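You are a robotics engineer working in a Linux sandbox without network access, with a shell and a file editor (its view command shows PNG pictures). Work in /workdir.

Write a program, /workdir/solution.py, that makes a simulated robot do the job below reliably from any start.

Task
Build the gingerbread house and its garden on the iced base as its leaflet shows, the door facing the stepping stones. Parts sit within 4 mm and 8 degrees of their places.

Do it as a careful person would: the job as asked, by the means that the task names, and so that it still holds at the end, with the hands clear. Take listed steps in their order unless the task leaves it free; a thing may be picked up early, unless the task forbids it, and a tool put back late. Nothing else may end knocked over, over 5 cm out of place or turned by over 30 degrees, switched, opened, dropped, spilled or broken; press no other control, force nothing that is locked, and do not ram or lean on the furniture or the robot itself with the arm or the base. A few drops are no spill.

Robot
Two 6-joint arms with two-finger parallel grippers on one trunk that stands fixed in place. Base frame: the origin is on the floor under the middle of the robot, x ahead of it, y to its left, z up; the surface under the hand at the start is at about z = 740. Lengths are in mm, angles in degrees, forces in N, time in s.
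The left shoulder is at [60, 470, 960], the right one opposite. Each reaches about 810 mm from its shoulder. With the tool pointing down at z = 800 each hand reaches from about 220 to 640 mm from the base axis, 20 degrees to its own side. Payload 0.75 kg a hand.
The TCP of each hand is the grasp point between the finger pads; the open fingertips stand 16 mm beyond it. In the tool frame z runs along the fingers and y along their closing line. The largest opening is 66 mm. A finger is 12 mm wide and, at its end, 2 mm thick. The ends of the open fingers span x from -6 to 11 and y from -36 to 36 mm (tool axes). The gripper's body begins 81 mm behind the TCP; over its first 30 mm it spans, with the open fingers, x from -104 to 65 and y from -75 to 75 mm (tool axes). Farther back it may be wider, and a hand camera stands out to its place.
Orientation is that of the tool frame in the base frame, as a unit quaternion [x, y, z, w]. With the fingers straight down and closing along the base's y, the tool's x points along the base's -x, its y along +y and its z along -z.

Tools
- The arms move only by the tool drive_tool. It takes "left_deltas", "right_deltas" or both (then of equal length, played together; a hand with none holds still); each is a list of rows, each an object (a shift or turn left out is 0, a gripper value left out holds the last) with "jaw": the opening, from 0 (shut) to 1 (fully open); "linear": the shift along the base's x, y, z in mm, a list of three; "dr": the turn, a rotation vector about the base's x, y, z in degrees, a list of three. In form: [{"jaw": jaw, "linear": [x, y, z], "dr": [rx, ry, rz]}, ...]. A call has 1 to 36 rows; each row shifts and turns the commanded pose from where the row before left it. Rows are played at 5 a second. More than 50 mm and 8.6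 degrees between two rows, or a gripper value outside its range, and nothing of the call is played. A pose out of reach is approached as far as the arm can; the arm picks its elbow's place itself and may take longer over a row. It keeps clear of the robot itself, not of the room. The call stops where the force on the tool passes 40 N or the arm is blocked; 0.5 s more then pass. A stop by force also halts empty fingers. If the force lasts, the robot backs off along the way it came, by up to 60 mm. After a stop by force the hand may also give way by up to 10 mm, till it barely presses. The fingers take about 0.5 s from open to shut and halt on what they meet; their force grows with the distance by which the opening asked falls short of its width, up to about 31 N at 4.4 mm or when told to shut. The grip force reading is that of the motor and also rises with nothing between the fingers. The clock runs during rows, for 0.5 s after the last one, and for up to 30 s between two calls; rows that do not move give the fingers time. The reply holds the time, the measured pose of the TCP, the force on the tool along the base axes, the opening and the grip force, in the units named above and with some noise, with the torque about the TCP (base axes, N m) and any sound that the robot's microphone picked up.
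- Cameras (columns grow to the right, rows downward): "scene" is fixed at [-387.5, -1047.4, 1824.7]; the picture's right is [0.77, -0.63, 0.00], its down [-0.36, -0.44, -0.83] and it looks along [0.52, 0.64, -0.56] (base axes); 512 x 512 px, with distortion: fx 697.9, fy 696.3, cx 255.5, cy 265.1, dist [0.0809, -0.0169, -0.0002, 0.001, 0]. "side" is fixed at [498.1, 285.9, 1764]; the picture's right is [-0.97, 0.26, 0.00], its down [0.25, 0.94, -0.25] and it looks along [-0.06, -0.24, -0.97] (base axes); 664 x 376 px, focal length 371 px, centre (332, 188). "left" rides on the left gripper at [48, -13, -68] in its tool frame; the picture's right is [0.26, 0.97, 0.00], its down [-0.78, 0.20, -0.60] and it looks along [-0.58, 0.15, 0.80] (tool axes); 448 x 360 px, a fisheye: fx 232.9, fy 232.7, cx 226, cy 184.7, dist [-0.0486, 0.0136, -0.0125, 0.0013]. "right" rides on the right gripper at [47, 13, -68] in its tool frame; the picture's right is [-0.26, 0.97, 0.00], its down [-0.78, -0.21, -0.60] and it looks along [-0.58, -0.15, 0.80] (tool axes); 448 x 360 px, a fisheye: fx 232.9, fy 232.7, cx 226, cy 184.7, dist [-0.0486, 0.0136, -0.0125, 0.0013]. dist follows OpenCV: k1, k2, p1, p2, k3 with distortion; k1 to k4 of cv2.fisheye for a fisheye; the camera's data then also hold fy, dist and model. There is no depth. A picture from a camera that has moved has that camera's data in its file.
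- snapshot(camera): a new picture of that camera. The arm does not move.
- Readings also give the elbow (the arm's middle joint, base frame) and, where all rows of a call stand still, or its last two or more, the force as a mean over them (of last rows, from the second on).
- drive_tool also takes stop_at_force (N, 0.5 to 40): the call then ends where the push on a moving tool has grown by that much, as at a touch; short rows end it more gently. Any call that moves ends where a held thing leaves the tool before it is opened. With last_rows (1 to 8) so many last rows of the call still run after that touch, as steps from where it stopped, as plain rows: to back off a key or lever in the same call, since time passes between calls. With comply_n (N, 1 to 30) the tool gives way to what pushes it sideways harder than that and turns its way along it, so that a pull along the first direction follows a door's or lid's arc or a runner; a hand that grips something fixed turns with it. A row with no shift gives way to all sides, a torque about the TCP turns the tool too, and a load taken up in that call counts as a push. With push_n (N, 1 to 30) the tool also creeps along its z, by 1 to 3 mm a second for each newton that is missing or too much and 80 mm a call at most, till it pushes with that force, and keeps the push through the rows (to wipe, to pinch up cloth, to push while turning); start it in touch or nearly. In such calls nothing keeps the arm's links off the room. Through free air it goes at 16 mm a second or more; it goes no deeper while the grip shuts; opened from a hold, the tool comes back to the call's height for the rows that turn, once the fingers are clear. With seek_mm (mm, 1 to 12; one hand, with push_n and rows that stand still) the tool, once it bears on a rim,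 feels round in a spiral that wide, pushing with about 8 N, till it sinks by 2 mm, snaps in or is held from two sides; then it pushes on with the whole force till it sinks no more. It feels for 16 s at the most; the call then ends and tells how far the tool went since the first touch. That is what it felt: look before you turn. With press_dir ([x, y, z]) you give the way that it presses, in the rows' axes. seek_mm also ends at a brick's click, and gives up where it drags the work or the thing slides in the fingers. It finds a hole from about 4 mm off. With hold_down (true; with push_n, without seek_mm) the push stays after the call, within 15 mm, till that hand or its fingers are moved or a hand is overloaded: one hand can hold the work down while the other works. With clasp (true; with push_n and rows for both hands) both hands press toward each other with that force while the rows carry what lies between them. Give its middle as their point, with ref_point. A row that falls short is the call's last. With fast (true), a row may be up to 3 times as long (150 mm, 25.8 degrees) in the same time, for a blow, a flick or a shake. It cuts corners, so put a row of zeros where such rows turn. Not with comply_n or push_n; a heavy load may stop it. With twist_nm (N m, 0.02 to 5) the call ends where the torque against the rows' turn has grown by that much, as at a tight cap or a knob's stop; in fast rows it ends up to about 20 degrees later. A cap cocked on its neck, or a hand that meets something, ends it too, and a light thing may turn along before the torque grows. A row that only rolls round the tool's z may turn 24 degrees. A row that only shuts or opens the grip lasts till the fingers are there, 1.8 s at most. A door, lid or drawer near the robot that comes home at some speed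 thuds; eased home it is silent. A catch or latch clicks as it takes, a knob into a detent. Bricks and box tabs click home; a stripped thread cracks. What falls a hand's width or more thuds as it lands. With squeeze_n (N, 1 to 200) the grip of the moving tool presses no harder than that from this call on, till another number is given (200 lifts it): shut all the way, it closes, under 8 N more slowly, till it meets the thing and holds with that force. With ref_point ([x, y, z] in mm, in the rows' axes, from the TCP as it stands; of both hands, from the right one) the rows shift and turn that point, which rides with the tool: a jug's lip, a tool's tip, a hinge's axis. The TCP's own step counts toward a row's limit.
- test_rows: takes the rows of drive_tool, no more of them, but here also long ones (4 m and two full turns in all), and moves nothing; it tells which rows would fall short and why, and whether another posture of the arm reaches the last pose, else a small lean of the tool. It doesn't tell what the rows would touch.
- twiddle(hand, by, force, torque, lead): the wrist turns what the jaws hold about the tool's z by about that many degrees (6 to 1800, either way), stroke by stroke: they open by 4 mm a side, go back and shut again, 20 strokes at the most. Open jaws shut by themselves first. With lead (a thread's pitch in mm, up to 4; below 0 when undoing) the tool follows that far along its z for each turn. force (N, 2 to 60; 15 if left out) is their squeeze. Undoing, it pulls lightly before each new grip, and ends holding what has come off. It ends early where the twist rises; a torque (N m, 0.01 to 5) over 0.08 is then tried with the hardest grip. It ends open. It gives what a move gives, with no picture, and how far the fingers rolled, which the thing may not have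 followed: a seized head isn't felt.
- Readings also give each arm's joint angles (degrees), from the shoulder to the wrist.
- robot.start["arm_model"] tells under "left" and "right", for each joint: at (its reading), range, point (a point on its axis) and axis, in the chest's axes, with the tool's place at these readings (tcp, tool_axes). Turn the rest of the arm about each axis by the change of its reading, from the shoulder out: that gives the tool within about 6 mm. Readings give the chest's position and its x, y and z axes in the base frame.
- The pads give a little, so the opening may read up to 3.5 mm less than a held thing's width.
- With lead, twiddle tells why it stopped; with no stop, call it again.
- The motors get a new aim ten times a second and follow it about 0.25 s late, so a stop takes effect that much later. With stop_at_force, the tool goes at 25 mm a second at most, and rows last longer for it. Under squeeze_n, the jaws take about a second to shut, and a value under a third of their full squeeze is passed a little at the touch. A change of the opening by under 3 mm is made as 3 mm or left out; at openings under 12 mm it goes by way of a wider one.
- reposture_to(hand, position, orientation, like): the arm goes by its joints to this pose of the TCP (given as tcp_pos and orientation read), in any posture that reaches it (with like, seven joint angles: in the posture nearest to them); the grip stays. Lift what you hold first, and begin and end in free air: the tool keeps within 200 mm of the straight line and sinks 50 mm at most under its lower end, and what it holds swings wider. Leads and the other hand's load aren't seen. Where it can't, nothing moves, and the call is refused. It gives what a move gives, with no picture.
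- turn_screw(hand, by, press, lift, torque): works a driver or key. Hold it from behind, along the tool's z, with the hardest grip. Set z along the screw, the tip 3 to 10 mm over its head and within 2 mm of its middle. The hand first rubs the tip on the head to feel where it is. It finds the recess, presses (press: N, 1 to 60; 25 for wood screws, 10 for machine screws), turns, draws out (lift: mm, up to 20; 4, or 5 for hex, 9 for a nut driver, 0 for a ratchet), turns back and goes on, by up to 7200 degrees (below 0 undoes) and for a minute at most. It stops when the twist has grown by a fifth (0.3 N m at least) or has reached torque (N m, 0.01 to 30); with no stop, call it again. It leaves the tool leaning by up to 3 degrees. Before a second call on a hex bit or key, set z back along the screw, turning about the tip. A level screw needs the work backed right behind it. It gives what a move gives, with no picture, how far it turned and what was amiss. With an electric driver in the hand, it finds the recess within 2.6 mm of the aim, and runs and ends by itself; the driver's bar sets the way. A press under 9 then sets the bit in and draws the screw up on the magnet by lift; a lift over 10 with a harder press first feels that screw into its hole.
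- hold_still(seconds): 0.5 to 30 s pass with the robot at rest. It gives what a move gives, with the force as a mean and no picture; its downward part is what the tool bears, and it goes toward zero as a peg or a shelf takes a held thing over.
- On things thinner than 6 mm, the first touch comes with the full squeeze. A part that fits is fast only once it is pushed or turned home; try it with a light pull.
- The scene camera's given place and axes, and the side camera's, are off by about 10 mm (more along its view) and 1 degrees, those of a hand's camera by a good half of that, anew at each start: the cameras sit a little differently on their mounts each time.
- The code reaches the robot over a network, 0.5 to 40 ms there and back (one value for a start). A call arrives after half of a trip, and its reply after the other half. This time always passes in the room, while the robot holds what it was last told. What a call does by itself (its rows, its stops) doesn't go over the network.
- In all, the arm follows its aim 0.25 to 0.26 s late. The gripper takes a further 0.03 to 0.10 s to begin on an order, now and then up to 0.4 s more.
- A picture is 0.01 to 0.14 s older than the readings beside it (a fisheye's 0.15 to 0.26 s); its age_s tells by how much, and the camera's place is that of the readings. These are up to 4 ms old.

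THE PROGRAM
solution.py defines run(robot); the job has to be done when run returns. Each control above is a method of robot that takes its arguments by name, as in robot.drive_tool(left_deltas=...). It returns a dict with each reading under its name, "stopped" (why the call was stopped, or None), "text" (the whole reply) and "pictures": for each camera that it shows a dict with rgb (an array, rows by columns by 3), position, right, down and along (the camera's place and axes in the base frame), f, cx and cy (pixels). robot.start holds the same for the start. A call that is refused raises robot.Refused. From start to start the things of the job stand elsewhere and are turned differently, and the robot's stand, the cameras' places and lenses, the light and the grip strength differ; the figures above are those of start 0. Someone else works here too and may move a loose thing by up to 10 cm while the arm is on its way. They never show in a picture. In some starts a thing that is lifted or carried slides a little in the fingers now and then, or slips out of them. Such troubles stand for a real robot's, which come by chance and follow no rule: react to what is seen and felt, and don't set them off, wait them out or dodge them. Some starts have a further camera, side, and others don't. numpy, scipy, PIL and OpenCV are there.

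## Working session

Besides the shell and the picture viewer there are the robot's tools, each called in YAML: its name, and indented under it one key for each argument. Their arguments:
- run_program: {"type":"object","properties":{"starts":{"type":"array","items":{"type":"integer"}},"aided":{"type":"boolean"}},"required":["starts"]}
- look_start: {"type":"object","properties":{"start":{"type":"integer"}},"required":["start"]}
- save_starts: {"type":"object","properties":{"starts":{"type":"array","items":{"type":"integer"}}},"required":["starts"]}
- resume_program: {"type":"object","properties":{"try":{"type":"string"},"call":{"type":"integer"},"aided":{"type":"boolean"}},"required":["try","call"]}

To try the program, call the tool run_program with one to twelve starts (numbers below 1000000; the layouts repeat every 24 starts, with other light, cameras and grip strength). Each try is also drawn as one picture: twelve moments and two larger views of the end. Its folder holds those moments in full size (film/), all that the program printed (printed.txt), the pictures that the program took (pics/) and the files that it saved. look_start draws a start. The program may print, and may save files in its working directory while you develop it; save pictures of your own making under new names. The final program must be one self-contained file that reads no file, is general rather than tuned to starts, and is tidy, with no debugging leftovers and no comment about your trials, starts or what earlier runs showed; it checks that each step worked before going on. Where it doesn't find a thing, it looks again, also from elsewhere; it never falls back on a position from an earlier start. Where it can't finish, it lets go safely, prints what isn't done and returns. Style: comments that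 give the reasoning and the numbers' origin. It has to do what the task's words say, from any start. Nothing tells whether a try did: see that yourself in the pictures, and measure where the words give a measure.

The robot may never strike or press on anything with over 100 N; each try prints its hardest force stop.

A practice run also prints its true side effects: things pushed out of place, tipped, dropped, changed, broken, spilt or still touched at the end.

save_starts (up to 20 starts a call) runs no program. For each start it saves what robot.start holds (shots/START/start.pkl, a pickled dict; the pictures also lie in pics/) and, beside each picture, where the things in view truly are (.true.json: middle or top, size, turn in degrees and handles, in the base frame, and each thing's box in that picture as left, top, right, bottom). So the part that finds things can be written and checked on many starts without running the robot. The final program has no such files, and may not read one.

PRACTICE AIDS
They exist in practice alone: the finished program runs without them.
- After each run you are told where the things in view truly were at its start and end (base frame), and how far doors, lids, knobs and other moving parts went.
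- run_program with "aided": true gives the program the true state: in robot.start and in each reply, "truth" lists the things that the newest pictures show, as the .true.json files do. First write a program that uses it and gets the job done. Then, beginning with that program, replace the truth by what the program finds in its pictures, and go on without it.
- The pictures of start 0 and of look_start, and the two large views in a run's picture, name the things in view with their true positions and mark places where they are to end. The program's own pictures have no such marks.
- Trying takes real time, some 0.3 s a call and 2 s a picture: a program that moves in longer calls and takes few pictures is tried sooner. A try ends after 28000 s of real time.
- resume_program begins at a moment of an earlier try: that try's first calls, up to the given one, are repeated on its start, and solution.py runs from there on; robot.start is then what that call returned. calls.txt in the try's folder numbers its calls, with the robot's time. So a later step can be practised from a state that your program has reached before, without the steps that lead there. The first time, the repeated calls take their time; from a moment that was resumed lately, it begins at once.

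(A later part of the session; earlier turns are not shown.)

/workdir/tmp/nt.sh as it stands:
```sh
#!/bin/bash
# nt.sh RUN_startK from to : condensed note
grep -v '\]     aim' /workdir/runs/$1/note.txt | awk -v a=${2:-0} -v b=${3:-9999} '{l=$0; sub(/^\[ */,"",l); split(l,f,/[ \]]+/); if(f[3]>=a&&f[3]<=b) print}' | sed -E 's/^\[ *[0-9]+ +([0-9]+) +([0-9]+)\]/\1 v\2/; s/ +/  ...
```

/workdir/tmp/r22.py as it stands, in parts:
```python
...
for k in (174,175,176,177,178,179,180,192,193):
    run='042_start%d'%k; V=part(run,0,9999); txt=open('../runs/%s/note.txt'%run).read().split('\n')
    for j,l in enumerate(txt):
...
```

run_program:
  starts: [181,182,183,184,185,186,187,188,189]
  aided: true

```text
start 181: the program ran to its end; ended at 2010 s after 1417 calls; force stops 0; side effects: none; picture: runs/043_start181/film.png
truly, at the start (base frame, mm): iced base middle [527.0, -49.0, 749.0], turned -179.0 degrees; side wall middle [532.0, 215.0, 775.0], turned -103.0 degrees; footed tree half middle [462.0, 277.0, 779.0], turned -103.0 degrees; pointed tree half middle [442.0, 189.0, 782.0], turned -103.0 degrees; side wall middle [572.0, 206.0, 775.0], turned -103.0 degrees; footed tree half middle [482.0, 180.0, 779.0], turned -103.0 degrees; pointed tree half middle [502.0, 268.0, 782.0], turned -103.0 degrees; door gable middle [652.0, 187.0, 791.0], turned -103.0 degrees; window gable middle [612.0, 196.0, 791.0], turned -103.0 degrees; chocolate fence middle [427.0, 306.0, 764.0], turned -103.0 degrees; chocolate fence middle [412.0, 242.0, 764.0], turned -103.0 degrees; chocolate fence middle [397.0, 177.0, 764.0], turned -103.0 degrees; lollipop middle [307.0, -306.0, 747.0], turned 15.0 degrees; roof panel middle [545.0, -286.0,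 755.0], turned -16.0 degrees; lollipop middle [348.0, -72.0, 747.0], turned -28.0 degrees; roof panel middle [661.0, -316.0, 755.0], turned 4.0 degrees
truly, at the end (base frame, mm): iced base middle [346.0, -24.0, 749.0], turned -180.0 degrees; side wall middle [339.0, -53.0, 779.0], turned -90.0 degrees; footed tree half middle [256.0, -7.0, 782.0], turned -180.0 degrees; pointed tree half middle [256.0, -8.0, 795.0], turned 90.0 degrees; side wall middle [422.0, -52.0, 779.0], turned -90.0 degrees; footed tree half middle [256.0, -82.0, 782.0], turned -180.0 degrees; pointed tree half middle [256.0, -82.0, 795.0], turned 90.0 degrees; door gable middle [380.0, -13.0, 803.0], turned 0.0 degrees; window gable middle [380.0, -93.0, 803.0], turned 0.0 degrees; chocolate fence middle [253.0, 56.0, 768.0], turned -180.0 degrees; chocolate fence middle [315.0, 56.0, 768.0], turned 180.0 degrees; chocolate fence middle [440.0, 57.0, 768.0], turned 0.0 degrees; lollipop middle [432.0, 27.0, 776.0], turned -14.0 degrees; roof panel middle [343.0, -52.0, 832.0], turned -180.0 degrees; lollipop middle [344.0, 30.0, 776.0], turned 23.0 degrees; roof panel middle [417.0, -51.0, 832.0], turned 0.0 degrees
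The house and its garden are built.

start 182: the program ran to its end; ended at 2146 s after 1466 calls; force stops 0; side effects: none; picture: runs/043_start182/film.png
truly, at the start (base frame, mm): iced base middle [538.0, 37.0, 749.0], turned -93.0 degrees; side wall middle [492.0, 326.0, 775.0], turned -77.0 degrees; footed tree half middle [402.0, 351.0, 779.0], turned -77.0 degrees; pointed tree half middle [423.0, 263.0, 782.0], turned -77.0 degrees; side wall middle [532.0, 335.0, 775.0], turned -77.0 degrees; footed tree half middle [463.0, 272.0, 779.0], turned -77.0 degrees; pointed tree half middle [442.0, 360.0, 782.0], turned -77.0 degrees; door gable middle [612.0, 354.0, 791.0], turned -77.0 degrees; window gable middle [572.0, 345.0, 791.0], turned -77.0 degrees; chocolate fence middle [358.0, 361.0, 764.0], turned -77.0 degrees; chocolate fence middle [373.0, 297.0, 764.0], turned -77.0 degrees; chocolate fence middle [388.0, 233.0, 764.0], turned -77.0 degrees; lollipop middle [369.0, -248.0, 747.0], turned 159.0 degrees; roof panel middle [251.0, -91.0, 755.0], turned -173.0 degrees; lollipop middle [545.0, -181.0, 747.0], turned 95.0 degrees; roof panel middle [683.0, -274.0, 755.0], turned -152.0 degrees
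truly, at the end (base frame, mm): iced base middle [341.0, 34.0, 749.0], turned -95.0 degrees; side wall middle [376.0, 107.0, 779.0], turned -5.0 degrees; footed tree half middle [390.0, -61.0, 782.0], turned 85.0 degrees; pointed tree half middle [315.0, -55.0, 795.0], turned -5.0 degrees; side wall middle [369.0, 24.0, 779.0], turned -5.0 degrees; footed tree half middle [315.0, -54.0, 782.0], turned -95.0 degrees; pointed tree half middle [391.0, -62.0, 795.0], turned 175.0 degrees; door gable middle [333.0, 68.0, 803.0], turned -95.0 degrees; window gable middle [413.0, 62.0, 803.0], turned -95.0 degrees; chocolate fence middle [253.0, -52.0, 768.0], turned 86.0 degrees; chocolate fence middle [258.0, 10.0, 768.0], turned -95.0 degrees; chocolate fence middle [269.0, 134.0, 768.0], turned 85.0 degrees; lollipop middle [294.0, 123.0, 776.0], turned 153.0 degrees; roof panel middle [368.0, 28.0, 832.0], turned -95.0 degrees; lollipop middle [290.0, 38.0, 776.0], turned 85.0 degrees; roof panel middle [376.0, 102.0, 832.0], turned 85.0 degrees
Looking again: the stem is no longer where it was.
The house and its garden are built.

start 183: the program ran to its end; ended at 1947 s after 1375 calls; force stops 0; side effects: none; picture: runs/043_start183/film.png
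truly, at the start (base frame, mm): iced base middle [531.0, -86.0, 749.0], turned 175.0 degrees; side wall middle [478.0, 223.0, 775.0], turned -84.0 degrees; footed tree half middle [392.0, 259.0, 779.0], turned -84.0 degrees; pointed tree half middle [401.0, 170.0, 782.0], turned -84.0 degrees; side wall middle [519.0, 227.0, 775.0], turned -84.0 degrees; footed tree half middle [442.0, 174.0, 779.0], turned -84.0 degrees; pointed tree half middle [433.0, 264.0, 782.0], turned -84.0 degrees; door gable middle [600.0, 236.0, 791.0], turned -84.0 degrees; window gable middle [560.0, 232.0, 791.0], turned -84.0 degrees; chocolate fence middle [349.0, 276.0, 764.0], turned -84.0 degrees; chocolate fence middle [356.0, 210.0, 764.0], turned -84.0 degrees; chocolate fence middle [363.0, 145.0, 764.0], turned -84.0 degrees; lollipop middle [292.0, -256.0, 747.0], turned 82.0 degrees; roof panel middle [589.0, -319.0, 755.0], turned 106.0 degrees; lollipop middle [215.0, -337.0, 747.0], turned 152.0 degrees; roof panel middle [758.0, -368.0, 755.0], turned 167.0 degrees
truly, at the end (base frame, mm): iced base middle [358.0, -13.0, 749.0], turned 175.0 degrees; side wall middle [349.0, -40.0, 779.0], turned -96.0 degrees; footed tree half middle [264.0, -61.0, 782.0], turned -5.0 degrees; pointed tree half middle [265.0, -61.0, 795.0], turned -95.0 degrees; side wall middle [433.0, -48.0, 779.0], turned -96.0 degrees; footed tree half middle [271.0, 13.0, 782.0], turned -6.0 degrees; pointed tree half middle [271.0, 12.0, 795.0], turned 84.0 degrees; door gable middle [395.0, -4.0, 803.0], turned -6.0 degrees; window gable middle [388.0, -85.0, 803.0], turned -6.0 degrees; chocolate fence middle [274.0, 76.0, 768.0], turned 175.0 degrees; chocolate fence middle [337.0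, 70.0, 768.0], turned 175.0 degrees; chocolate fence middle [461.0, 58.0, 768.0], turned 175.0 degrees; lollipop middle [447.0, 32.0, 776.0], turned 40.0 degrees; roof panel middle [355.0, -38.0, 832.0], turned 174.0 degrees; lollipop middle [362.0, 41.0, 776.0], turned 55.0 degrees; roof panel middle [428.0, -48.0, 832.0], turned -6.0 degrees
The house and its garden are built.

start 184: the program ran to its end; ended at 2668 s after 1845 calls; force stops 0; side effects: none; picture: runs/043_start184/film.png
truly, at the start (base frame, mm): iced base middle [632.0, -109.0, 749.0], turned -96.0 degrees; side wall middle [566.0, 185.0, 775.0], turned -86.0 degrees; footed tree half middle [482.0, 224.0, 779.0], turned -86.0 degrees; pointed tree half middle [487.0, 135.0, 782.0], turned -86.0 degrees; side wall middle [607.0, 187.0, 775.0], turned -86.0 degrees; footed tree half middle [528.0, 137.0, 779.0], turned -86.0 degrees; pointed tree half middle [523.0, 227.0, 782.0], turned -86.0 degrees; door gable middle [689.0, 192.0, 791.0], turned -86.0 degrees; window gable middle [648.0, 190.0, 791.0], turned -86.0 degrees; chocolate fence middle [439.0, 243.0, 764.0], turned -86.0 degrees; chocolate fence middle [444.0, 177.0, 764.0], turned -86.0 degrees; chocolate fence middle [448.0, 111.0, 764.0], turned -86.0 degrees; lollipop middle [308.0, -168.0, 747.0], turned -97.0 degrees; roof panel middle [610.0, -433.0, 755.0], turned 89.0 degrees; lollipop middle [425.0, -163.0, 747.0], turned 28.0 degrees; roof panel middle [770.0, -415.0, 755.0], turned 165.0 degrees
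truly, at the end (base frame, mm): iced base middle [377.0, -88.0, 749.0], turned -97.0 degrees; side wall middle [415.0, -16.0, 779.0], turned -7.0 degrees; footed tree half middle [348.0, -175.0, 782.0], turned -98.0 degrees; pointed tree half middle [348.0, -175.0, 795.0], turned 172.0 degrees; side wall middle [403.0, -98.0, 779.0], turned 172.0 degrees; footed tree half middle [423.0, -184.0, 782.0], turned -97.0 degrees; pointed tree half middle [423.0, -183.0, 795.0], turned 173.0 degrees; door gable middle [370.0, -52.0, 803.0], turned -98.0 degrees; window gable middle [449.0, -63.0, 803.0], turned -98.0 degrees; chocolate fence middle [286.0, -168.0, 768.0], turned 83.0 degrees; chocolate fence middle [309.0, 17.0, 768.0], turned 82.0 degrees; chocolate fence middle [294.0, -107.0, 768.0], turned -97.0 degrees; lollipop middle [325.0, -81.0, 776.0], turned 64.0 degrees; roof panel middle [402.0, -94.0, 832.0], turned -98.0 degrees; lollipop middle [338.0, 5.0, 776.0], turned 105.0 degrees; roof panel middle [413.0, -21.0, 832.0], turned 82.0 degrees
Looking again: the stem is no longer where it was.
Looking again: the cap is no longer where it was.
The house and its garden are built.

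start 185: the program ran to its end; ended at 2475 s after 1798 calls; force stops 0; side effects: none; picture: runs/043_start185/film.png
truly, at the start (base frame, mm): iced base middle [537.0, 42.0, 749.0], turned -89.0 degrees; side wall middle [507.0, 317.0, 775.0], turned -88.0 degrees; footed tree half middle [423.0, 358.0, 779.0], turned -88.0 degrees; pointed tree half middle [427.0, 268.0, 782.0], turned -88.0 degrees; side wall middle [548.0, 318.0, 775.0], turned -88.0 degrees; footed tree half middle [468.0, 270.0, 779.0], turned -88.0 degrees; pointed tree half middle [464.0, 360.0, 782.0], turned -88.0 degrees; door gable middle [630.0, 322.0, 791.0], turned -88.0 degrees; window gable middle [589.0, 320.0, 791.0], turned -88.0 degrees; chocolate fence middle [382.0, 377.0, 764.0], turned -88.0 degrees; chocolate fence middle [384.0, 311.0, 764.0], turned -88.0 degrees; chocolate fence middle [387.0, 245.0, 764.0], turned -88.0 degrees; lollipop middle [345.0, -9.0, 747.0], turned 55.0 degrees; roof panel middle [549.0, -207.0, 755.0], turned 18.0 degrees; lollipop middle [674.0, -70.0, 747.0], turned 19.0 degrees; roof panel middle [658.0, -200.0, 755.0], turned 0.0 degrees
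truly, at the end (base frame, mm): iced base middle [320.0, 36.0, 749.0], turned -92.0 degrees; side wall middle [351.0, 111.0, 779.0], turned -2.0 degrees; footed tree half middle [298.0, -53.0, 782.0], turned -92.0 degrees; pointed tree half middle [299.0, -52.0, 795.0], turned -3.0 degrees; side wall middle [347.0, 27.0, 779.0], turned -2.0 degrees; footed tree half middle [373.0, -56.0, 782.0], turned -92.0 degrees; pointed tree half middle [373.0, -56.0, 795.0], turned 179.0 degrees; door gable middle [309.0, 70.0, 803.0], turned -92.0 degrees; window gable middle [390.0, 67.0, 803.0], turned -92.0 degrees; chocolate fence middle [236.0, -52.0, 768.0], turned 88.0 degrees; chocolate fence middle [239.0, 9.0, 768.0], turned -93.0 degrees; chocolate fence middle [243.0, 134.0, 768.0], turned 87.0 degrees; lollipop middle [273.0, 124.0, 776.0], turned 117.0 degrees; roof panel middle [348.0, 32.0, 832.0], turned -92.0 degrees; lollipop middle [268.0, 36.0, 776.0], turned 88.0 degrees; roof panel middle [353.0, 105.0, 832.0], turned 88.0 degrees
Looking again: the footed tree does not go in.
Looking again: the lollipop has shifted in the hand.
The house and its garden are built.

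start 186: the program ran to its end; ended at 2067 s after 1424 calls; force stops 0; side effects: none; picture: runs/043_start186/film.png
truly, at the start (base frame, mm): iced base middle [535.0, -165.0, 749.0], turned -90.0 degrees; side wall middle [517.0, 110.0, 775.0], turned -88.0 degrees; footed tree half middle [433.0, 152.0, 779.0], turned -88.0 degrees; pointed tree half middle [437.0, 62.0, 782.0], turned -88.0 degrees; side wall middle [558.0, 112.0, 775.0], turned -88.0 degrees; footed tree half middle [478.0, 64.0, 779.0], turned -88.0 degrees; pointed tree half middle [474.0, 153.0, 782.0], turned -88.0 degrees; door gable middle [640.0, 116.0, 791.0], turned -88.0 degrees; window gable middle [599.0, 114.0, 791.0], turned -88.0 degrees; chocolate fence middle [391.0, 171.0, 764.0], turned -88.0 degrees; chocolate fence middle [394.0, 105.0, 764.0], turned -88.0 degrees; chocolate fence middle [397.0, 39.0, 764.0], turned -88.0 degrees; lollipop middle [666.0, -254.0, 748.0], turned 133.0 degrees; roof panel middle [319.0, -243.0, 755.0], turned -55.0 degrees; lollipop middle [362.0, -71.0, 747.0], turned 159.0 degrees; roof panel middle [586.0, -468.0, 755.0], turned 51.0 degrees
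truly, at the end (base frame, mm): iced base middle [520.0, -174.0, 749.0], turned -91.0 degrees; side wall middle [550.0, -99.0, 779.0], turned 178.0 degrees; footed tree half middle [500.0, -265.0, 782.0], turned -92.0 degrees; pointed tree half middle [577.0, -265.0, 795.0], turned 179.0 degrees; side wall middle [548.0, -183.0, 779.0], turned 178.0 degrees; footed tree half middle [576.0, -266.0, 782.0], turned -91.0 degrees; pointed tree half middle [501.0, -265.0, 795.0], turned -2.0 degrees; door gable middle [510.0, -140.0, 803.0], turned -91.0 degrees; window gable middle [589.0, -142.0, 803.0], turned -91.0 degrees; chocolate fence middle [437.0, -265.0, 768.0], turned 89.0 degrees; chocolate fence middle [439.0, -202.0, 768.0], turned -91.0 degrees; chocolate fence middle [441.0, -77.0, 768.0], turned 89.0 degrees; lollipop middle [470.0, -176.0, 776.0], turned 118.0 degrees; roof panel middle [548.0, -178.0, 832.0], turned -91.0 degrees; lollipop middle [469.0, -86.0, 776.0], turned 88.0 degrees; roof panel middle [549.0, -104.0, 832.0], turned 89.0 degrees
The house and its garden are built.

start 187: the program ran to its end; ended at 2627 s after 1735 calls; force stops 0; side effects: none; picture: runs/043_start187/film.png
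truly, at the start (base frame, mm): iced base middle [536.0, -48.0, 749.0], turned -90.0 degrees; side wall middle [497.0, 226.0, 775.0], turned -88.0 degrees; footed tree half middle [413.0, 269.0, 779.0], turned -88.0 degrees; pointed tree half middle [416.0, 179.0, 782.0], turned -88.0 degrees; side wall middle [538.0, 227.0, 775.0], turned -88.0 degrees; footed tree half middle [457.0, 180.0, 779.0], turned -88.0 degrees; pointed tree half middle [454.0, 270.0, 782.0], turned -88.0 degrees; door gable middle [620.0, 230.0, 791.0], turned -88.0 degrees; window gable middle [579.0, 228.0, 791.0], turned -88.0 degrees; chocolate fence middle [372.0, 289.0, 764.0], turned -88.0 degrees; chocolate fence middle [374.0, 223.0, 764.0], turned -88.0 degrees; chocolate fence middle [375.0, 157.0, 764.0], turned -88.0 degrees; lollipop middle [339.0, -2.0, 747.0], turned 7.0 degrees; roof panel middle [217.0, -300.0, 755.0], turned 176.0 degrees; lollipop middle [392.0, -105.0, 747.0], turned -109.0 degrees; roof panel middle [764.0, -339.0, 755.0], turned -47.0 degrees
truly, at the end (base frame, mm): iced base middle [358.0, -24.0, 749.0], turned -92.0 degrees; side wall middle [389.0, 51.0, 779.0], turned -2.0 degrees; footed tree half middle [337.0, -113.0, 782.0], turned -92.0 degrees; pointed tree half middle [414.0, -115.0, 795.0], turned 178.0 degrees; side wall middle [385.0, -32.0, 779.0], turned -3.0 degrees; footed tree half middle [413.0, -116.0, 782.0], turned -91.0 degrees; pointed tree half middle [337.0, -112.0, 795.0], turned 178.0 degrees; door gable middle [347.0, 10.0, 803.0], turned -93.0 degrees; window gable middle [427.0, 7.0, 803.0], turned -92.0 degrees; chocolate fence middle [274.0, -114.0, 768.0], turned 88.0 degrees; chocolate fence middle [276.0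, -52.0, 768.0], turned -92.0 degrees; chocolate fence middle [280.0, 73.0, 768.0], turned -92.0 degrees; lollipop middle [308.0, -25.0, 776.0], turned 88.0 degrees; roof panel middle [384.0, -28.0, 832.0], turned -93.0 degrees; lollipop middle [308.0, 65.0, 776.0], turned 133.0 degrees; roof panel middle [390.0, 45.0, 832.0], turned 87.0 degrees
Looking again: the stem is no longer where it was.
The house and its garden are built.

start 188: the program ran to its end; ended at 1832 s after 1288 calls; force stops 0; side effects: none; picture: runs/043_start188/film.png
truly, at the start (base frame, mm): iced base middle [538.0, -41.0, 749.0], turned -3.0 degrees; side wall middle [509.0, 231.0, 775.0], turned -87.0 degrees; footed tree half middle [424.0, 272.0, 779.0], turned -87.0 degrees; pointed tree half middle [429.0, 182.0, 782.0], turned -87.0 degrees; side wall middle [550.0, 233.0, 775.0], turned -87.0 degrees; footed tree half middle [470.0, 184.0, 779.0], turned -87.0 degrees; pointed tree half middle [465.0, 274.0, 782.0], turned -87.0 degrees; door gable middle [631.0, 238.0, 791.0], turned -87.0 degrees; window gable middle [591.0, 236.0, 791.0], turned -87.0 degrees; chocolate fence middle [382.0, 290.0, 764.0], turned -87.0 degrees; chocolate fence middle [386.0, 225.0, 764.0], turned -87.0 degrees; chocolate fence middle [389.0, 159.0, 764.0], turned -87.0 degrees; lollipop middle [445.0, -438.0, 747.0], turned -68.0 degrees; roof panel middle [528.0, -313.0, 755.0], turned -9.0 degrees; lollipop middle [482.0, -183.0, 747.0], turned 65.0 degrees; roof panel middle [638.0, -279.0, 755.0], turned -7.0 degrees
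truly, at the end (base frame, mm): iced base middle [358.0, 5.0, 749.0], turned -7.0 degrees; side wall middle [285.0, 41.0, 779.0], turned 83.0 degrees; footed tree half middle [445.0, -25.0, 782.0], turned 173.0 degrees; pointed tree half middle [446.0, -26.0, 795.0], turned -97.0 degrees; side wall middle [368.0, 31.0, 779.0], turned -97.0 degrees; footed tree half middle [453.0, 49.0, 782.0], turned -8.0 degrees; pointed tree half middle [454.0, 49.0, 795.0], turned 82.0 degrees; door gable middle [323.0, -3.0, 803.0], turned -7.0 degrees; window gable middle [332.0, 77.0, 803.0], turned -7.0 degrees; chocolate fence middle [440.0, -87.0, 768.0], turned -7.0 degrees; chocolate fence middle [254.0, -64.0, 768.0], turned -7.0 degrees; chocolate fence middle [378.0, -79.0, 768.0], turned -7.0 degrees; lollipop middle [353.0, -45.0, 776.0], turned -142.0 degrees; roof panel middle [364.0, 32.0, 832.0], turned -7.0 degrees; lollipop middle [266.0, -34.0, 776.0], turned 142.0 degrees; roof panel middle [291.0, 42.0, 832.0], turned 173.0 degrees
The house and its garden are built.

start 189: the program ran to its end; ended at 1963 s after 1408 calls; force stops 0; side effects: none; picture: runs/043_start189/film.png
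truly, at the start (base frame, mm): iced base middle [538.0, 41.0, 749.0], turned -88.0 degrees; side wall middle [524.0, 330.0, 775.0], turned -101.0 degrees; footed tree half middle [452.0, 390.0, 779.0], turned -101.0 degrees; pointed tree half middle [435.0, 302.0, 782.0], turned -101.0 degrees; side wall middle [564.0, 322.0, 775.0], turned -101.0 degrees; footed tree half middle [475.0, 294.0, 779.0], turned -101.0 degrees; pointed tree half middle [493.0, 382.0, 782.0], turned -101.0 degrees; door gable middle [645.0, 306.0, 791.0], turned -101.0 degrees; window gable middle [605.0, 314.0, 791.0], turned -101.0 degrees; chocolate fence middle [416.0, 418.0, 764.0], turned -101.0 degrees; chocolate fence middle [403.0, 354.0, 764.0], turned -101.0 degrees; chocolate fence middle [391.0, 289.0, 764.0], turned -101.0 degrees; lollipop middle [592.0, -307.0, 747.0], turned -123.0 degrees; roof panel middle [586.0, -182.0, 755.0], turned -1.0 degrees; lollipop middle [385.0, -70.0, 747.0], turned -176.0 degrees; roof panel middle [711.0, -262.0, 755.0], turned -153.0 degrees
truly, at the end (base frame, mm): iced base middle [345.0, 75.0, 749.0], turned -94.0 degrees; side wall middle [378.0, 149.0, 779.0], turned 176.0 degrees; footed tree half middle [321.0, -14.0, 782.0], turned 87.0 degrees; pointed tree half middle [322.0, -14.0, 795.0], turned 177.0 degrees; side wall middle [373.0, 66.0, 779.0], turned -4.0 degrees; footed tree half middle [396.0, -18.0, 782.0], turned 87.0 degrees; pointed tree half middle [397.0, -17.0, 795.0], turned -3.0 degrees; door gable middle [335.0, 110.0, 803.0], turned 86.0 degrees; window gable middle [416.0, 105.0, 803.0], turned -94.0 degrees; chocolate fence middle [258.0, -12.0, 768.0], turned 87.0 degrees; chocolate fence middle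 [263.0, 50.0, 768.0], turned -94.0 degrees; chocolate fence middle [271.0, 174.0, 768.0], turned 86.0 degrees; lollipop middle [294.0, 78.0, 776.0], turned 131.0 degrees; roof panel middle [373.0, 71.0, 832.0], turned -94.0 degrees; lollipop middle [297.0, 164.0, 776.0], turned 131.0 degrees; roof panel middle [379.0, 145.0, 832.0], turned 86.0 degrees
The house and its garden are built.
```

```bash
cd /workdir/tmp; grep -nE 'TROUBLE|STOP|REFUSED|UNSEATED|Traceback' ../runs/043_*/note.txt | sed 's/..\/runs\///; s/\/note.txt//' | cut -c1-190; for k in 181 182 183 184 185 186 187 188 189; do echo $k $(grep -E '\] (lower|verify)' ../runs/043_start$k/note.txt | awk '{l=$0; sub(/^\[[^]]*\] */,"",l); split(l,f," "); if(f[1]=="lower"){n++; kind=f[2]} else if(n){printf "%s:%d ",substr(kind,1,4),n; n=0}}'); done
```

```text
043_start182:24:[ 557  293  41] inspect TROUBLE the stem is no longer where it was [('inspect', 2826)]
043_start184:34:[ 741  391  49] inspect TROUBLE the stem is no longer where it was [('inspect', 2826)]
043_start184:396:[4516 2158 331] inspect TROUBLE the cap is no longer where it was [('inspect', 2826)]
043_start185:276:[2758 1286 230] step TROUBLE the footed tree does not go in [('step', 2978), ('build_in', 2937), ('seat', 2650)]
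043_start185:415:[4288 1943 334] put_down TROUBLE the lollipop has shifted in the hand [('put_down', 2484)]
043_start187:301:[3220 1622 253] inspect TROUBLE the stem is no longer where it was [('inspect', 2826)]
181 wall:1 wall:2 wind:2 door:1 roof:1 roof:1 cand:1 foot:1 foot:1 poin:2 poin:2 stem:1 loll:1 loll:2 cap:1 fenc:1 fenc:1 fenc:1
182 wall:1 wall:1 wind:1 door:1 roof:1 roof:1 cand:1 foot:1 foot:2 poin:1 poin:1 stem:1 loll:3 loll:1 cap:1 fenc:1 fenc:1 fenc:1
183 wall:1 wall:1 wind:3 door:1 roof:1 roof:1 cand:1 foot:1 foot:1 poin:2 poin:1 stem:1 loll:1 loll:4 cap:1 fenc:1 fenc:2 fenc:1
184 wall:1 wall:1 wind:1 door:1 roof:1 roof:1 cand:1 foot:1 foot:1 poin:2 poin:1 stem:1 loll:1 loll:7 cap:1 fenc:1 fenc:1 fenc:1
185 wall:1 wall:1 wind:1 door:1 roof:1 roof:1 cand:1 foot:13 foot:1 foot:1 poin:1 poin:1 stem:1 loll:1 loll:2 cap:1 fenc:1 fenc:1 fenc:1
186 wall:1 wall:1 wind:1 door:1 roof:1 roof:1 cand:1 foot:1 foot:1 poin:1 poin:1 stem:1 loll:4 loll:1 cap:1 fenc:1 fenc:1 fenc:1
187 wall:2 wall:2 wind:3 door:1 roof:2 roof:1 cand:1 foot:1 foot:1 poin:1 poin:2 stem:1 loll:1 loll:1 cap:1 fenc:2 fenc:2 fenc:1
188 wall:1 wall:1 wind:1 door:1 roof:2 roof:3 cand:1 foot:1 foot:2 poin:1 poin:1 stem:1 loll:1 loll:1 cap:1 fenc:1 fenc:1 fenc:1
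189 wall:1 wall:1 wind:1 door:2 roof:2 roof:2 cand:2 foot:1 foot:2 poin:2 poin:1 stem:1 loll:1 loll:1 cap:1 fenc:1 fenc:1 fenc:1
```

View /workdir/runs/043_start189/film.png

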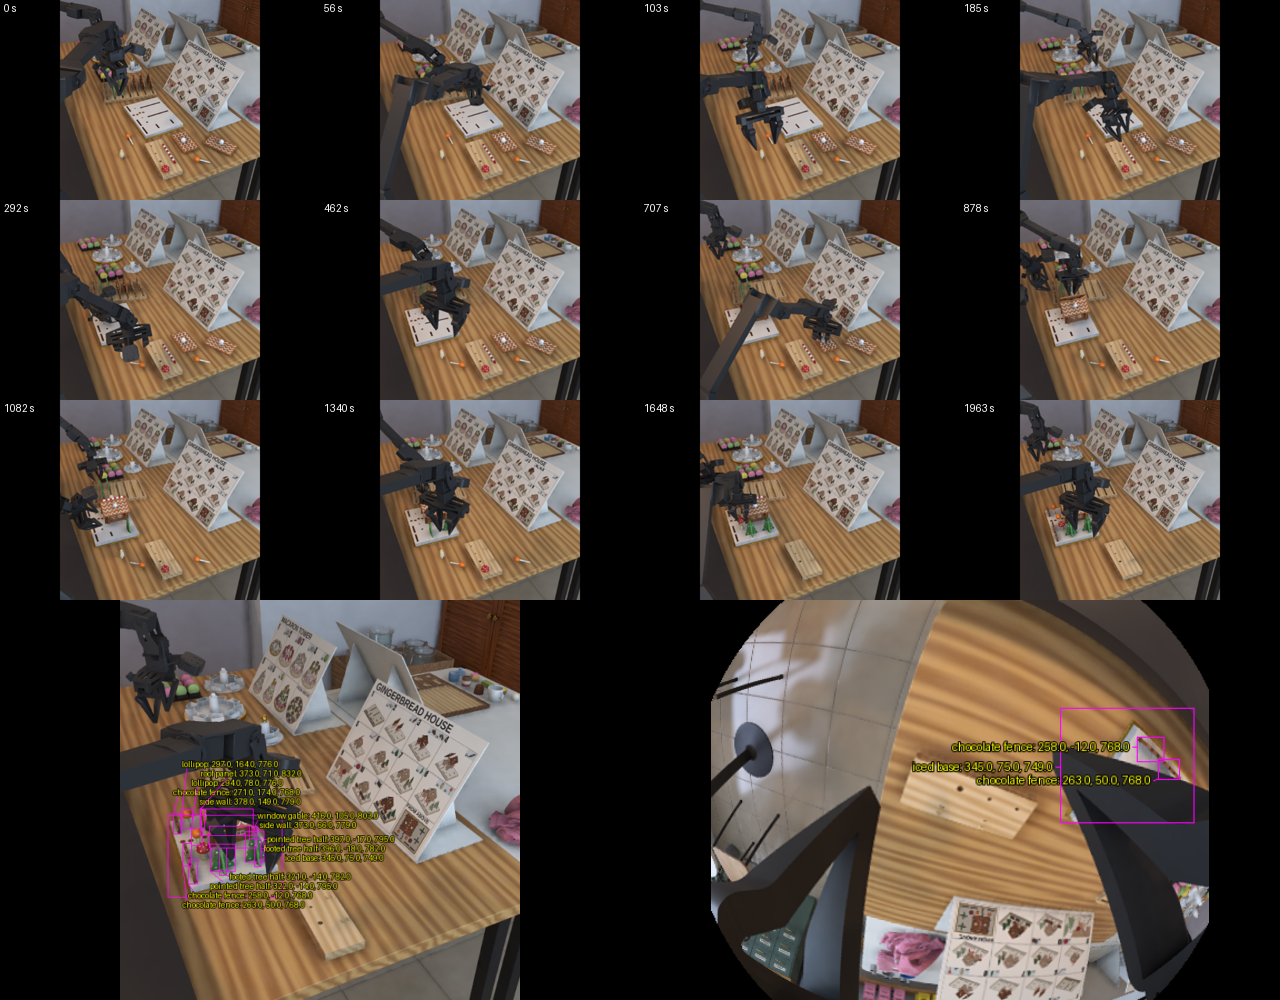

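```bash
cd /workdir/tmp; W=130 bash nt.sh 043_start185 172 262 | head -110
```

```text
1093 v172 gauge v2 try0 m0.52 n66 [0.2 0.3 0.6 0.4 1.6 -0.8] AT [-1.8 -1.3 4.8 -0.2 -1.5 -0.8]
1097 v174 gauge v2 try0 m0.56 n63 [-0.9 0.3 0 0.8 -0.3 -1.1] AT [-1.5 -1.7 4.2 0.3 0.1 -0.2]
1102 v176 gauge v2 try0 m0.51 n86 [1.8 -0.1 0.5 1 3.1 -0.7] 
1102 v176 lower footed tree right tilt 4 slack 23
1110 v178 gauge v2 try1 m0.57 n83 [-5.6 0.6 -0.8 1.6 10.2 -0.9] AT [-1.4 -0.4 8.1 1.1 5.2 0.3]
1117 v180 gauge v2 try0 m0.50 n74 [-0.3 0.5 0.2 1.5 1.4 -1.1] AT [11.3 -1.1 -7.2 -0.2 -1.5 -1.2]
1123 v182 gauge v2 try2 m0.48 n86 [-6.3 0.1 -10.3 0.4 5 -0.7] 
1123 v182 lower footed tree right tilt 9 slack 26
1133 v184 gauge v2 try2 m0.62 n97 [2.5 0.6 -5.1 1.6 -6.9 -1] AT [-0.9 0.9 14.8 1.3 -8.7 0.6]
1138 v186 gauge v2 try0 m0.49 n95 [-0.8 0.3 1.8 1.4 0.7 -0.9] 
1138 v186 lower footed tree right tilt 18 slack 35
1146 v188 gauge v2 try0 m0.52 n92 [-0.5 0.3 1.9 1.6 1.6 -0.7] AT [2.7 -0.4 6.8 0.2 -15.9 -1.2]
1153 v190 gauge v2 try0 m0.56 n78 [-0.9 0.5 -1.4 1.2 3 -1.4] AT [-2.4 -0.5 6 -0.6 -2.9 0.3]
1157 v192 gauge v2 try0 m0.52 n71 [-1.7 0.4 -1.5 1.6 1.8 -0.9] AT [0.3 -1.2 4.9 0.4 -2.3 -0.6]
1163 v194 gauge v2 try0 m0.47 n86 [1.5 0 1 1.4 4.8 -0.2] 
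1163 v194 lower footed tree right tilt 10 slack 26
1171 v196 gauge v2 try0 m0.51 n84 [-1.3 0.1 -0.2 0.8 -2.6 -0.6] AT [1 -0 8.8 -0.5 -13.1 0.4]
1178 v198 gauge v2 try0 m0.59 n64 [-0 0.1 0.3 0.7 -0 -0.8] AT [-2.3 -0 5.1 -0.2 0.1 -0.3]
1182 v200 gauge v2 try0 m0.52 n67 [-0.5 0.4 -1.2 1.5 -2.5 -1.1] AT [-1.3 -1.4 5.5 0.6 2 0.3]
1187 v202 gauge v2 try0 m0.54 n85 [0.4 0.4 0.3 0.8 1.1 -1.8] 
1187 v202 lower footed tree right tilt 6 slack 24
1196 v204 gauge v2 try0 m0.52 n92 [-0 0.4 0.1 1.1 1.5 -1] AT [2.8 -0.1 7.5 0.6 -13.9 -1.1]
1204 v206 gauge v2 try0 m0.48 n85 [-1.3 0.7 -1.7 0.2 6.9 -1.4] AT [-0.4 -0.1 6.2 -1.6 -6.7 0]
1209 v208 gauge v2 try0 m0.52 n86 [-2.3 0.1 -1.7 1.2 -1.5 -0.2] 
1209 v208 lower footed tree right tilt 11 slack 27
1219 v210 gauge v2 try0 m0.53 n82 [-0.3 -0.1 0.7 1.7 0.9 0.6] AT [0.2 -0.8 8.4 0.3 -3 -0.9]
1225 v212 gauge v2 try1 m0.55 n97 [-4.4 0.7 -3.9 1.5 8.4 -1] 
1225 v212 lower footed tree right tilt 21 slack 31
1233 v214 gauge v2 try0 m0.59 n99 [1.7 1 0.1 0.6 3.5 -1.7] AT [5.8 0.3 9.1 -1.1 -18.8 0.4]
1239 v216 gauge v2 try0 m0.57 n73 [-1.5 0.5 1.8 0.8 1.2 -0.9] AT [-1.8 0.5 5.4 0.3 -1.6 -1]
1243 v218 gauge v2 try0 m0.50 n72 [-1.2 0.4 -0.4 1.7 -2.7 -0.9] AT [-2.1 -1.3 6.1 0.5 2.4 -0.4]
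1249 v220 gauge v2 try0 m0.48 n86 [0.1 0.1 0.8 1.4 1.4 -0.5] 
1249 v220 lower footed tree right tilt 5 slack 24
1259 v222 gauge v2 try1 m0.60 n105 [3.4 1.3 -3.8 1 -1.9 -1.5] AT [1.4 0.3 12.8 -0.4 -13.5 1]
1264 v224 gauge v2 try0 m0.55 n102 [-0.1 0.6 0.6 2 0.8 -1] 
1264 v224 lower footed tree right tilt 22 slack 30
1271 v226 gauge v2 try0 m0.61 n88 [-1.5 0.6 1.7 1 1.5 -0.8] AT [2.4 -0.6 7 -0.9 -16.8 -0.7]
1277 v228 gauge v2 try0 m0.54 n72 [-0.8 0.4 0.8 0.9 -1.3 -1] AT [-1.7 -1.1 6.5 -0.2 1.1 -0.2]
1282 v230 gauge v2 try0 m0.57 n72 [-1 0.6 -0.2 1.7 0.2 -1.5] AT [-1.7 -1.5 5 0.6 -0.1 0.4]
1286 v230 step TROUBLE the footed tree does not go in [('step', 2978), ('build_in', 2937), ('seat', 2650)]
1333 v238 follow base [324 34 749]m0.88 n652 [-0.1 -0.3 0 0 0 -0.2]
1333 v238 follow rack [513 313 747]m0.86 n1505 [0.7 -0.9 -0.2 0 0 -0.3]
1333 v238 follow block [420 -247 749]m0.02 n644 [1.8 -0.3 0 0 0 -0.6]
1353 v241 verify SEATED candy stick [353 68 858]m0.61 n280 [-0.9 -0.9 -0.2 0.1 0.3 -0.1]
1353 v241 verify SEATED roof [355 106 834]m0.66 n262 [2 -1.2 0.1 0.9 0.1 -0.3]
1353 v241 verify SEATED roof [352 31 834]m0.77 n519 [-0.2 -2.3 0.1 -0.2 -0.2 -0.1]
1353 v241 verify SEATED door gable [313 70 803]m0.57 n132 [1.2 0.2 0.2 0.2 0.3 0.1]
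1362 v242 verify SEATED window gable [394 65 803]m0.77 n141 [1.2 0.3 0.1 -0.1 -0.3 0.1]
1362 v242 verify SEATED wall [356 109 779]m0.40 n70 [0.5 0.6 0.1 -4.7 0.1 0.1]
1373 v244 verify SEATED wall [352 25 779]m0.53 n38 [0.7 -0.1 -0 -2.1 -0.2 -0.1]
1373 v244 review done
1373 v244 take_stock missing []
1386 v246 gauge v2 try0 m0.46 n103 [6.3 0.3 -2.3 1.7 6.7 1.3] 
1391 v246 pregrasp m0.23 n107 [-1.8 -0.6 -1.7 1.2 -1.9 0.9]
1403 v246 closed 3.0/6 force 33.4 [1 1.1 0.6 -0.2 0.5 -0.5]
1408 v246 hand_over [278 -149 857]
1420 v248 gauge v2 try0 m0.61 n137 [-1.7 -0 -0.5 -3.4 0.6 -1.4] 
1429 v248 pregrasp m0.59 n137 [-1.8 0 -0.6 -3.3 0.5 -1.5]
1440 v248 closed 3.0/6 force 33.1 [-0.8 -0.5 0.7 0.2 0.2 -0.5]
1445 v248 hand_over [502 -43 870]
1452 v249 gauge v1 try0 m0.53 n54 [-2 0.2 0.1 2.1 -2.8 0] 
1464 v251 gauge v2 try0 m0.64 n123 [1.9 0.8 -1.1 1.3 3.4 -0.2] 
1464 v251 lower footed tree right tilt 13 slack 31
1472 v253 gauge v2 try0 m0.58 n116 [-0 1 0.3 0.9 0.4 -0.4] AT [-3.2 0.5 9.3 0.4 16 -0]
1478 v255 gauge v2 try0 m0.66 n99 [-0.1 1.2 0.5 -0.3 -0.3 -0] AT [1 -0.3 4.6 1.1 -0.2 -0.4]
1482 v257 gauge v2 try0 m0.63 n96 [-0.1 1 -0.2 -0.2 -0.3 0.2] AT [0.2 0.3 0 -0.1 -0.1 -0.3]
1489 v259 verify SEATED footed tree [376 -59 783]m0.21 n152 [-4.8 -1.2 -0.3 -1.7 -0.3 -0.5]
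1500 v261 inspect footed tree [431 355 780]m0.18 n145 [-2.8 -0 0.5 -1 -0.5 -0.3]
1509 v262 pregrasp m0.34 n61 [-8.6 -0.3 0.1 -2.9 -1.2 0.5]
1518 v262 closed 4.3/6 force 27.6 [-0.5 -0.3 -0.2 -0.1 -0.1 -0.2]
```

```bash
cd /workdir/tmp; W=130 bash nt.sh 043_start182 33 58 | grep -v confirm; echo; W=130 bash nt.sh 043_start184 42 66; echo;  W=130 bash nt.sh 043_start187 244 275
```

```text
226 v33 gauge v1 try0 m0.67 n128 [-1.2 -0.5 3 1 -2.4 0.6] 
226 v33 pick True roof [255 -93 777] right tilt 1 gap 17.5 slack 39
232 v34 gauge v1 try0 m0.77 n130 [0.2 -0.4 -0.1 -0.7 -0.1 -0.3] 
242 v34 put_down [285 -165 740]
245 v35 inspect roof [284 -167 757]m0.96 n231 [-0.6 -1.7 1.5 0.3 0.1 0.1]
251 v36 inspect stem [395 -84 761]m0.88 n64 [0.8 0.1 -0.3 1 1.4 0.1]
258 v37 pregrasp m0.82 n80 [0 -1.4 1.6 -0.9 0.1 -0.1]
268 v37 closed 17.8/18 force 3.2 [0.7 -1.6 -0.4 0.1 0.2 0.3]
271 v38 gauge v1 try0 m0.63 n67 [-1.9 -1.1 -0.2 -1.9 -5.3 2] 
271 v38 pick True stem [395 -89 784] right tilt 48 gap 17.8 slack 31
275 v39 gauge v1 try0 m0.60 n68 [0.1 -1.1 2.9 -1.1 -3.3 1.1] 
284 v39 put_down [385 -165 740]
293 v41 inspect TROUBLE the stem is no longer where it was [('inspect', 2826)]
344 v51 follow base [543 39 749]m0.86 n1861 [0.4 -0.4 0.2 0 -0 -0.1]
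344 v51 follow rack [497 325 746]m0.78 n730 [-1 1.2 0.5 0 0 -0.1]
344 v51 follow block [471 -230 749]m0.52 n1497 [0.2 -0.3 0 0 0 -0.1]
344 v51 sight_base m0.00 n0 [0 0 0]
344 v51 review done
367 v55 take_stock missing []
397 v56 drag base [340 37 749] [-200 0 -0]

320 v42 gauge v1 try0 m0.96 n25 [-0.1 -0.5 0.5 -0 0 -0] sc [0.6] turn 0 
329 v42 put_down [567 -304 751]
334 v43 inspect lollipop [559 -323 747]m0.97 n74 [-1.2 -0.4 0 -0 -4.7 0.4]
339 v44 inspect stem [462 -252 762]m0.89 n64 [-0.1 0.6 0.1 -0.6 -0.2 -0.3]
348 v45 pregrasp m0.73 n81 [0.6 -1.7 0.7 -0.9 0.5 0.2]
359 v45 closed 17.7/18 force 3.9 [0.8 -0.2 0.6 -0.1 0.2 0.1]
362 v46 gauge v1 try0 m0.68 n68 [-1.6 -0.3 0.7 0.2 -2.9 -0.2] 
362 v46 pick True stem [462 -255 785] right tilt 49 gap 17.7 slack 34
372 v47 gauge v1 try0 m0.83 n69 [0.2 -0.2 -0 0.4 -1.2 -0.3] 
381 v47 put_down [610 -348 740]
391 v49 inspect TROUBLE the stem is no longer where it was [('inspect', 2826)]
444 v59 follow base [627 -111 749]m0.94 n1554 [-0.3 -0.2 -0.1 0 -0.1 0]
444 v59 follow rack [422 180 746]m0.80 n771 [0 0.8 0.2 -0 0 -0.2]
444 v59 follow block [483 -388 750]m0.60 n904 [0.3 0.2 0.3 0 -0 -0.1]
444 v59 sight_base m0.00 n0 [0 0 0]
444 v59 review done
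458 v61 confirm stem [178 -58 763] 0.42 False m0.31 n131 [0.5 0.9 0.5 0.4 1.5 0.7] 2
468 v63 confirm stem [176 -274 762] 0.37 False m0.34 n153 [0.1 -0.1 -0.2 0.2 1.2 -1.2] 2
477 v64 confirm stem [644 -316 749] 0.74 True m0.91 n82 [0.2 -0.4 0.4 0.8 -0.8 -0.7] 1
477 v64 take_stock missing []
505 v65 drag base [364 -89 749] [-260 20 -0]

1505 v244 verify SEATED pointed tree [337 -113 794]m0.63 n140 [-0.1 -0.4 0.2 1.4 -0.1 1]
1522 v245 inspect stem [535 -244 746]m0.75 n89 [1.2 -2 -1.1 1.5 -0.1 -1.2]
1541 v246 pregrasp m0.87 n71 [-1 4.1 1.5 1 0 0.3]
1551 v246 closed 16.8/18 force 3.2 [-0.2 -0.4 -0.1 0 0.1 -0.2]
1554 v247 gauge v1 try0 m0.64 n49 [-1.2 -0.3 -0.5 0.5 -1.5 0.6] 
1554 v247 pick True stem [533 -241 769] right tilt 49 gap 16.8 slack 22
1577 v248 gauge v1 try0 m0.63 n52 [-0.2 -0.2 -0.1 0.1 -1.6 0.1] 
1587 v248 put_down [360 -191 740]
1596 v250 inspect stem [321 -113 761]m0.80 n15 [-12 11.8 1 0 0.5 -0.6]
1608 v251 pick False stem [321 -113 762] right tilt 20 gap 32.8 slack 41
1622 v253 inspect TROUBLE the stem is no longer where it was [('inspect', 2826)]
1676 v263 follow base [358 -23 748]m0.77 n412 [-0.8 -0.3 -0.1 0 0 0]
1676 v263 follow rack [495 227 746]m0.82 n1127 [-0.2 0.9 -1 -0 0 -0.2]
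1676 v263 follow block [455 -306 749]m0.05 n1315 [0.2 -7.7 -0.1 0 0 -4.2]
1698 v266 verify SEATED pointed tree [337 -113 794]m0.52 n164 [-0.1 -1.7 0.6 -1.8 -0.4 -0]
1698 v266 verify SEATED pointed tree [412 -115 794]m0.59 n200 [-1.4 -1.4 0.4 0.5 0.1 -0.5]
1698 v266 verify SEATED footed tree [337 -113 782]m0.21 n178 [-4 -0.1 0 -4.2 -0.3 -0.1]
1698 v266 verify SEATED footed tree [412 -115 782]m0.18 n168 [-5.4 0.1 -0.1 -3.8 -0.6 -0.2]
1698 v266 verify SEATED candy stick [387 11 857]m0.74 n262 [-1.3 0.1 0 0 -0 -1.5]
1698 v266 verify SEATED roof [386 -27 833]m0.82 n501 [-0.9 -2.2 0.2 -0.1 0 -1.4]
1698 v266 verify SEATED roof [388 48 833]m0.78 n248 [2.5 -0.5 0.9 0.1 0.5 -1.8]
1698 v266 verify SEATED door gable [347 12 802]m0.53 n134 [0.2 0.8 0.1 0.1 -0.1 -0.8]
1698 v266 verify SEATED window gable [427 9 802]m0.53 n62 [1.4 0 0.1 2.4 0.1 -0.4]
1698 v266 verify SEATED wall [386 -31 778]m0.48 n87 [1.4 -0.4 -0.4 4.2 -0.8 -1.4]
1698 v266 verify SEATED wall [388 53 778]m0.64 n32 [1.5 0 -0.2 0.2 -0.3 -0.2]
1698 v266 review done
1710 v268 confirm stem [360 -228 759] 0.43 False m0.32 n138 [-0 0 0.1 1.6 1.7 0.6] 2
1716 v269 confirm stem [359 -227 749] 0.77 True m0.94 n79 [0.1 2 -1.9 -1.1 -1.2 0.1] 1
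1716 v269 take_stock missing []
1730 v270 inspect stem [359 -225 746]m0.94 n79 [-0.3 0.6 -1.1 -0.4 -0.4 0]
1743 v271 pregrasp m0.78 n82 [1.3 -2.7 0.1 0.7 0.7 -0.2]
1755 v271 closed 17.2/18 force 2.6 [-0.3 1.1 -1 -0.1 -0.1 0.2]
1758 v272 gauge v1 try0 m0.60 n64 [-0.1 -0.3 0.5 0.1 0.7 0.2] 
1758 v272 pick True stem [362 -226 771] right tilt 3 gap 17.2 slack 36
1784 v273 gauge v1 try0 m0.73 n65 [-0.5 -0.4 0.8 0.1 2 0.4] 
1794 v273 put_down [535 -220 752]
1808 v274 inspect stem [533 -241 747]m0.72 n90 [-1.9 0.6 -1.8 1 -0.2 -0.5]
1825 v275 pregrasp m0.88 n81 [0.7 2.9 -0.9 -1.3 -0.1 0.3]
1836 v275 closed 16.8/18 force 6.1 [0.4 -0 0.6 -0 0 0.1]
```

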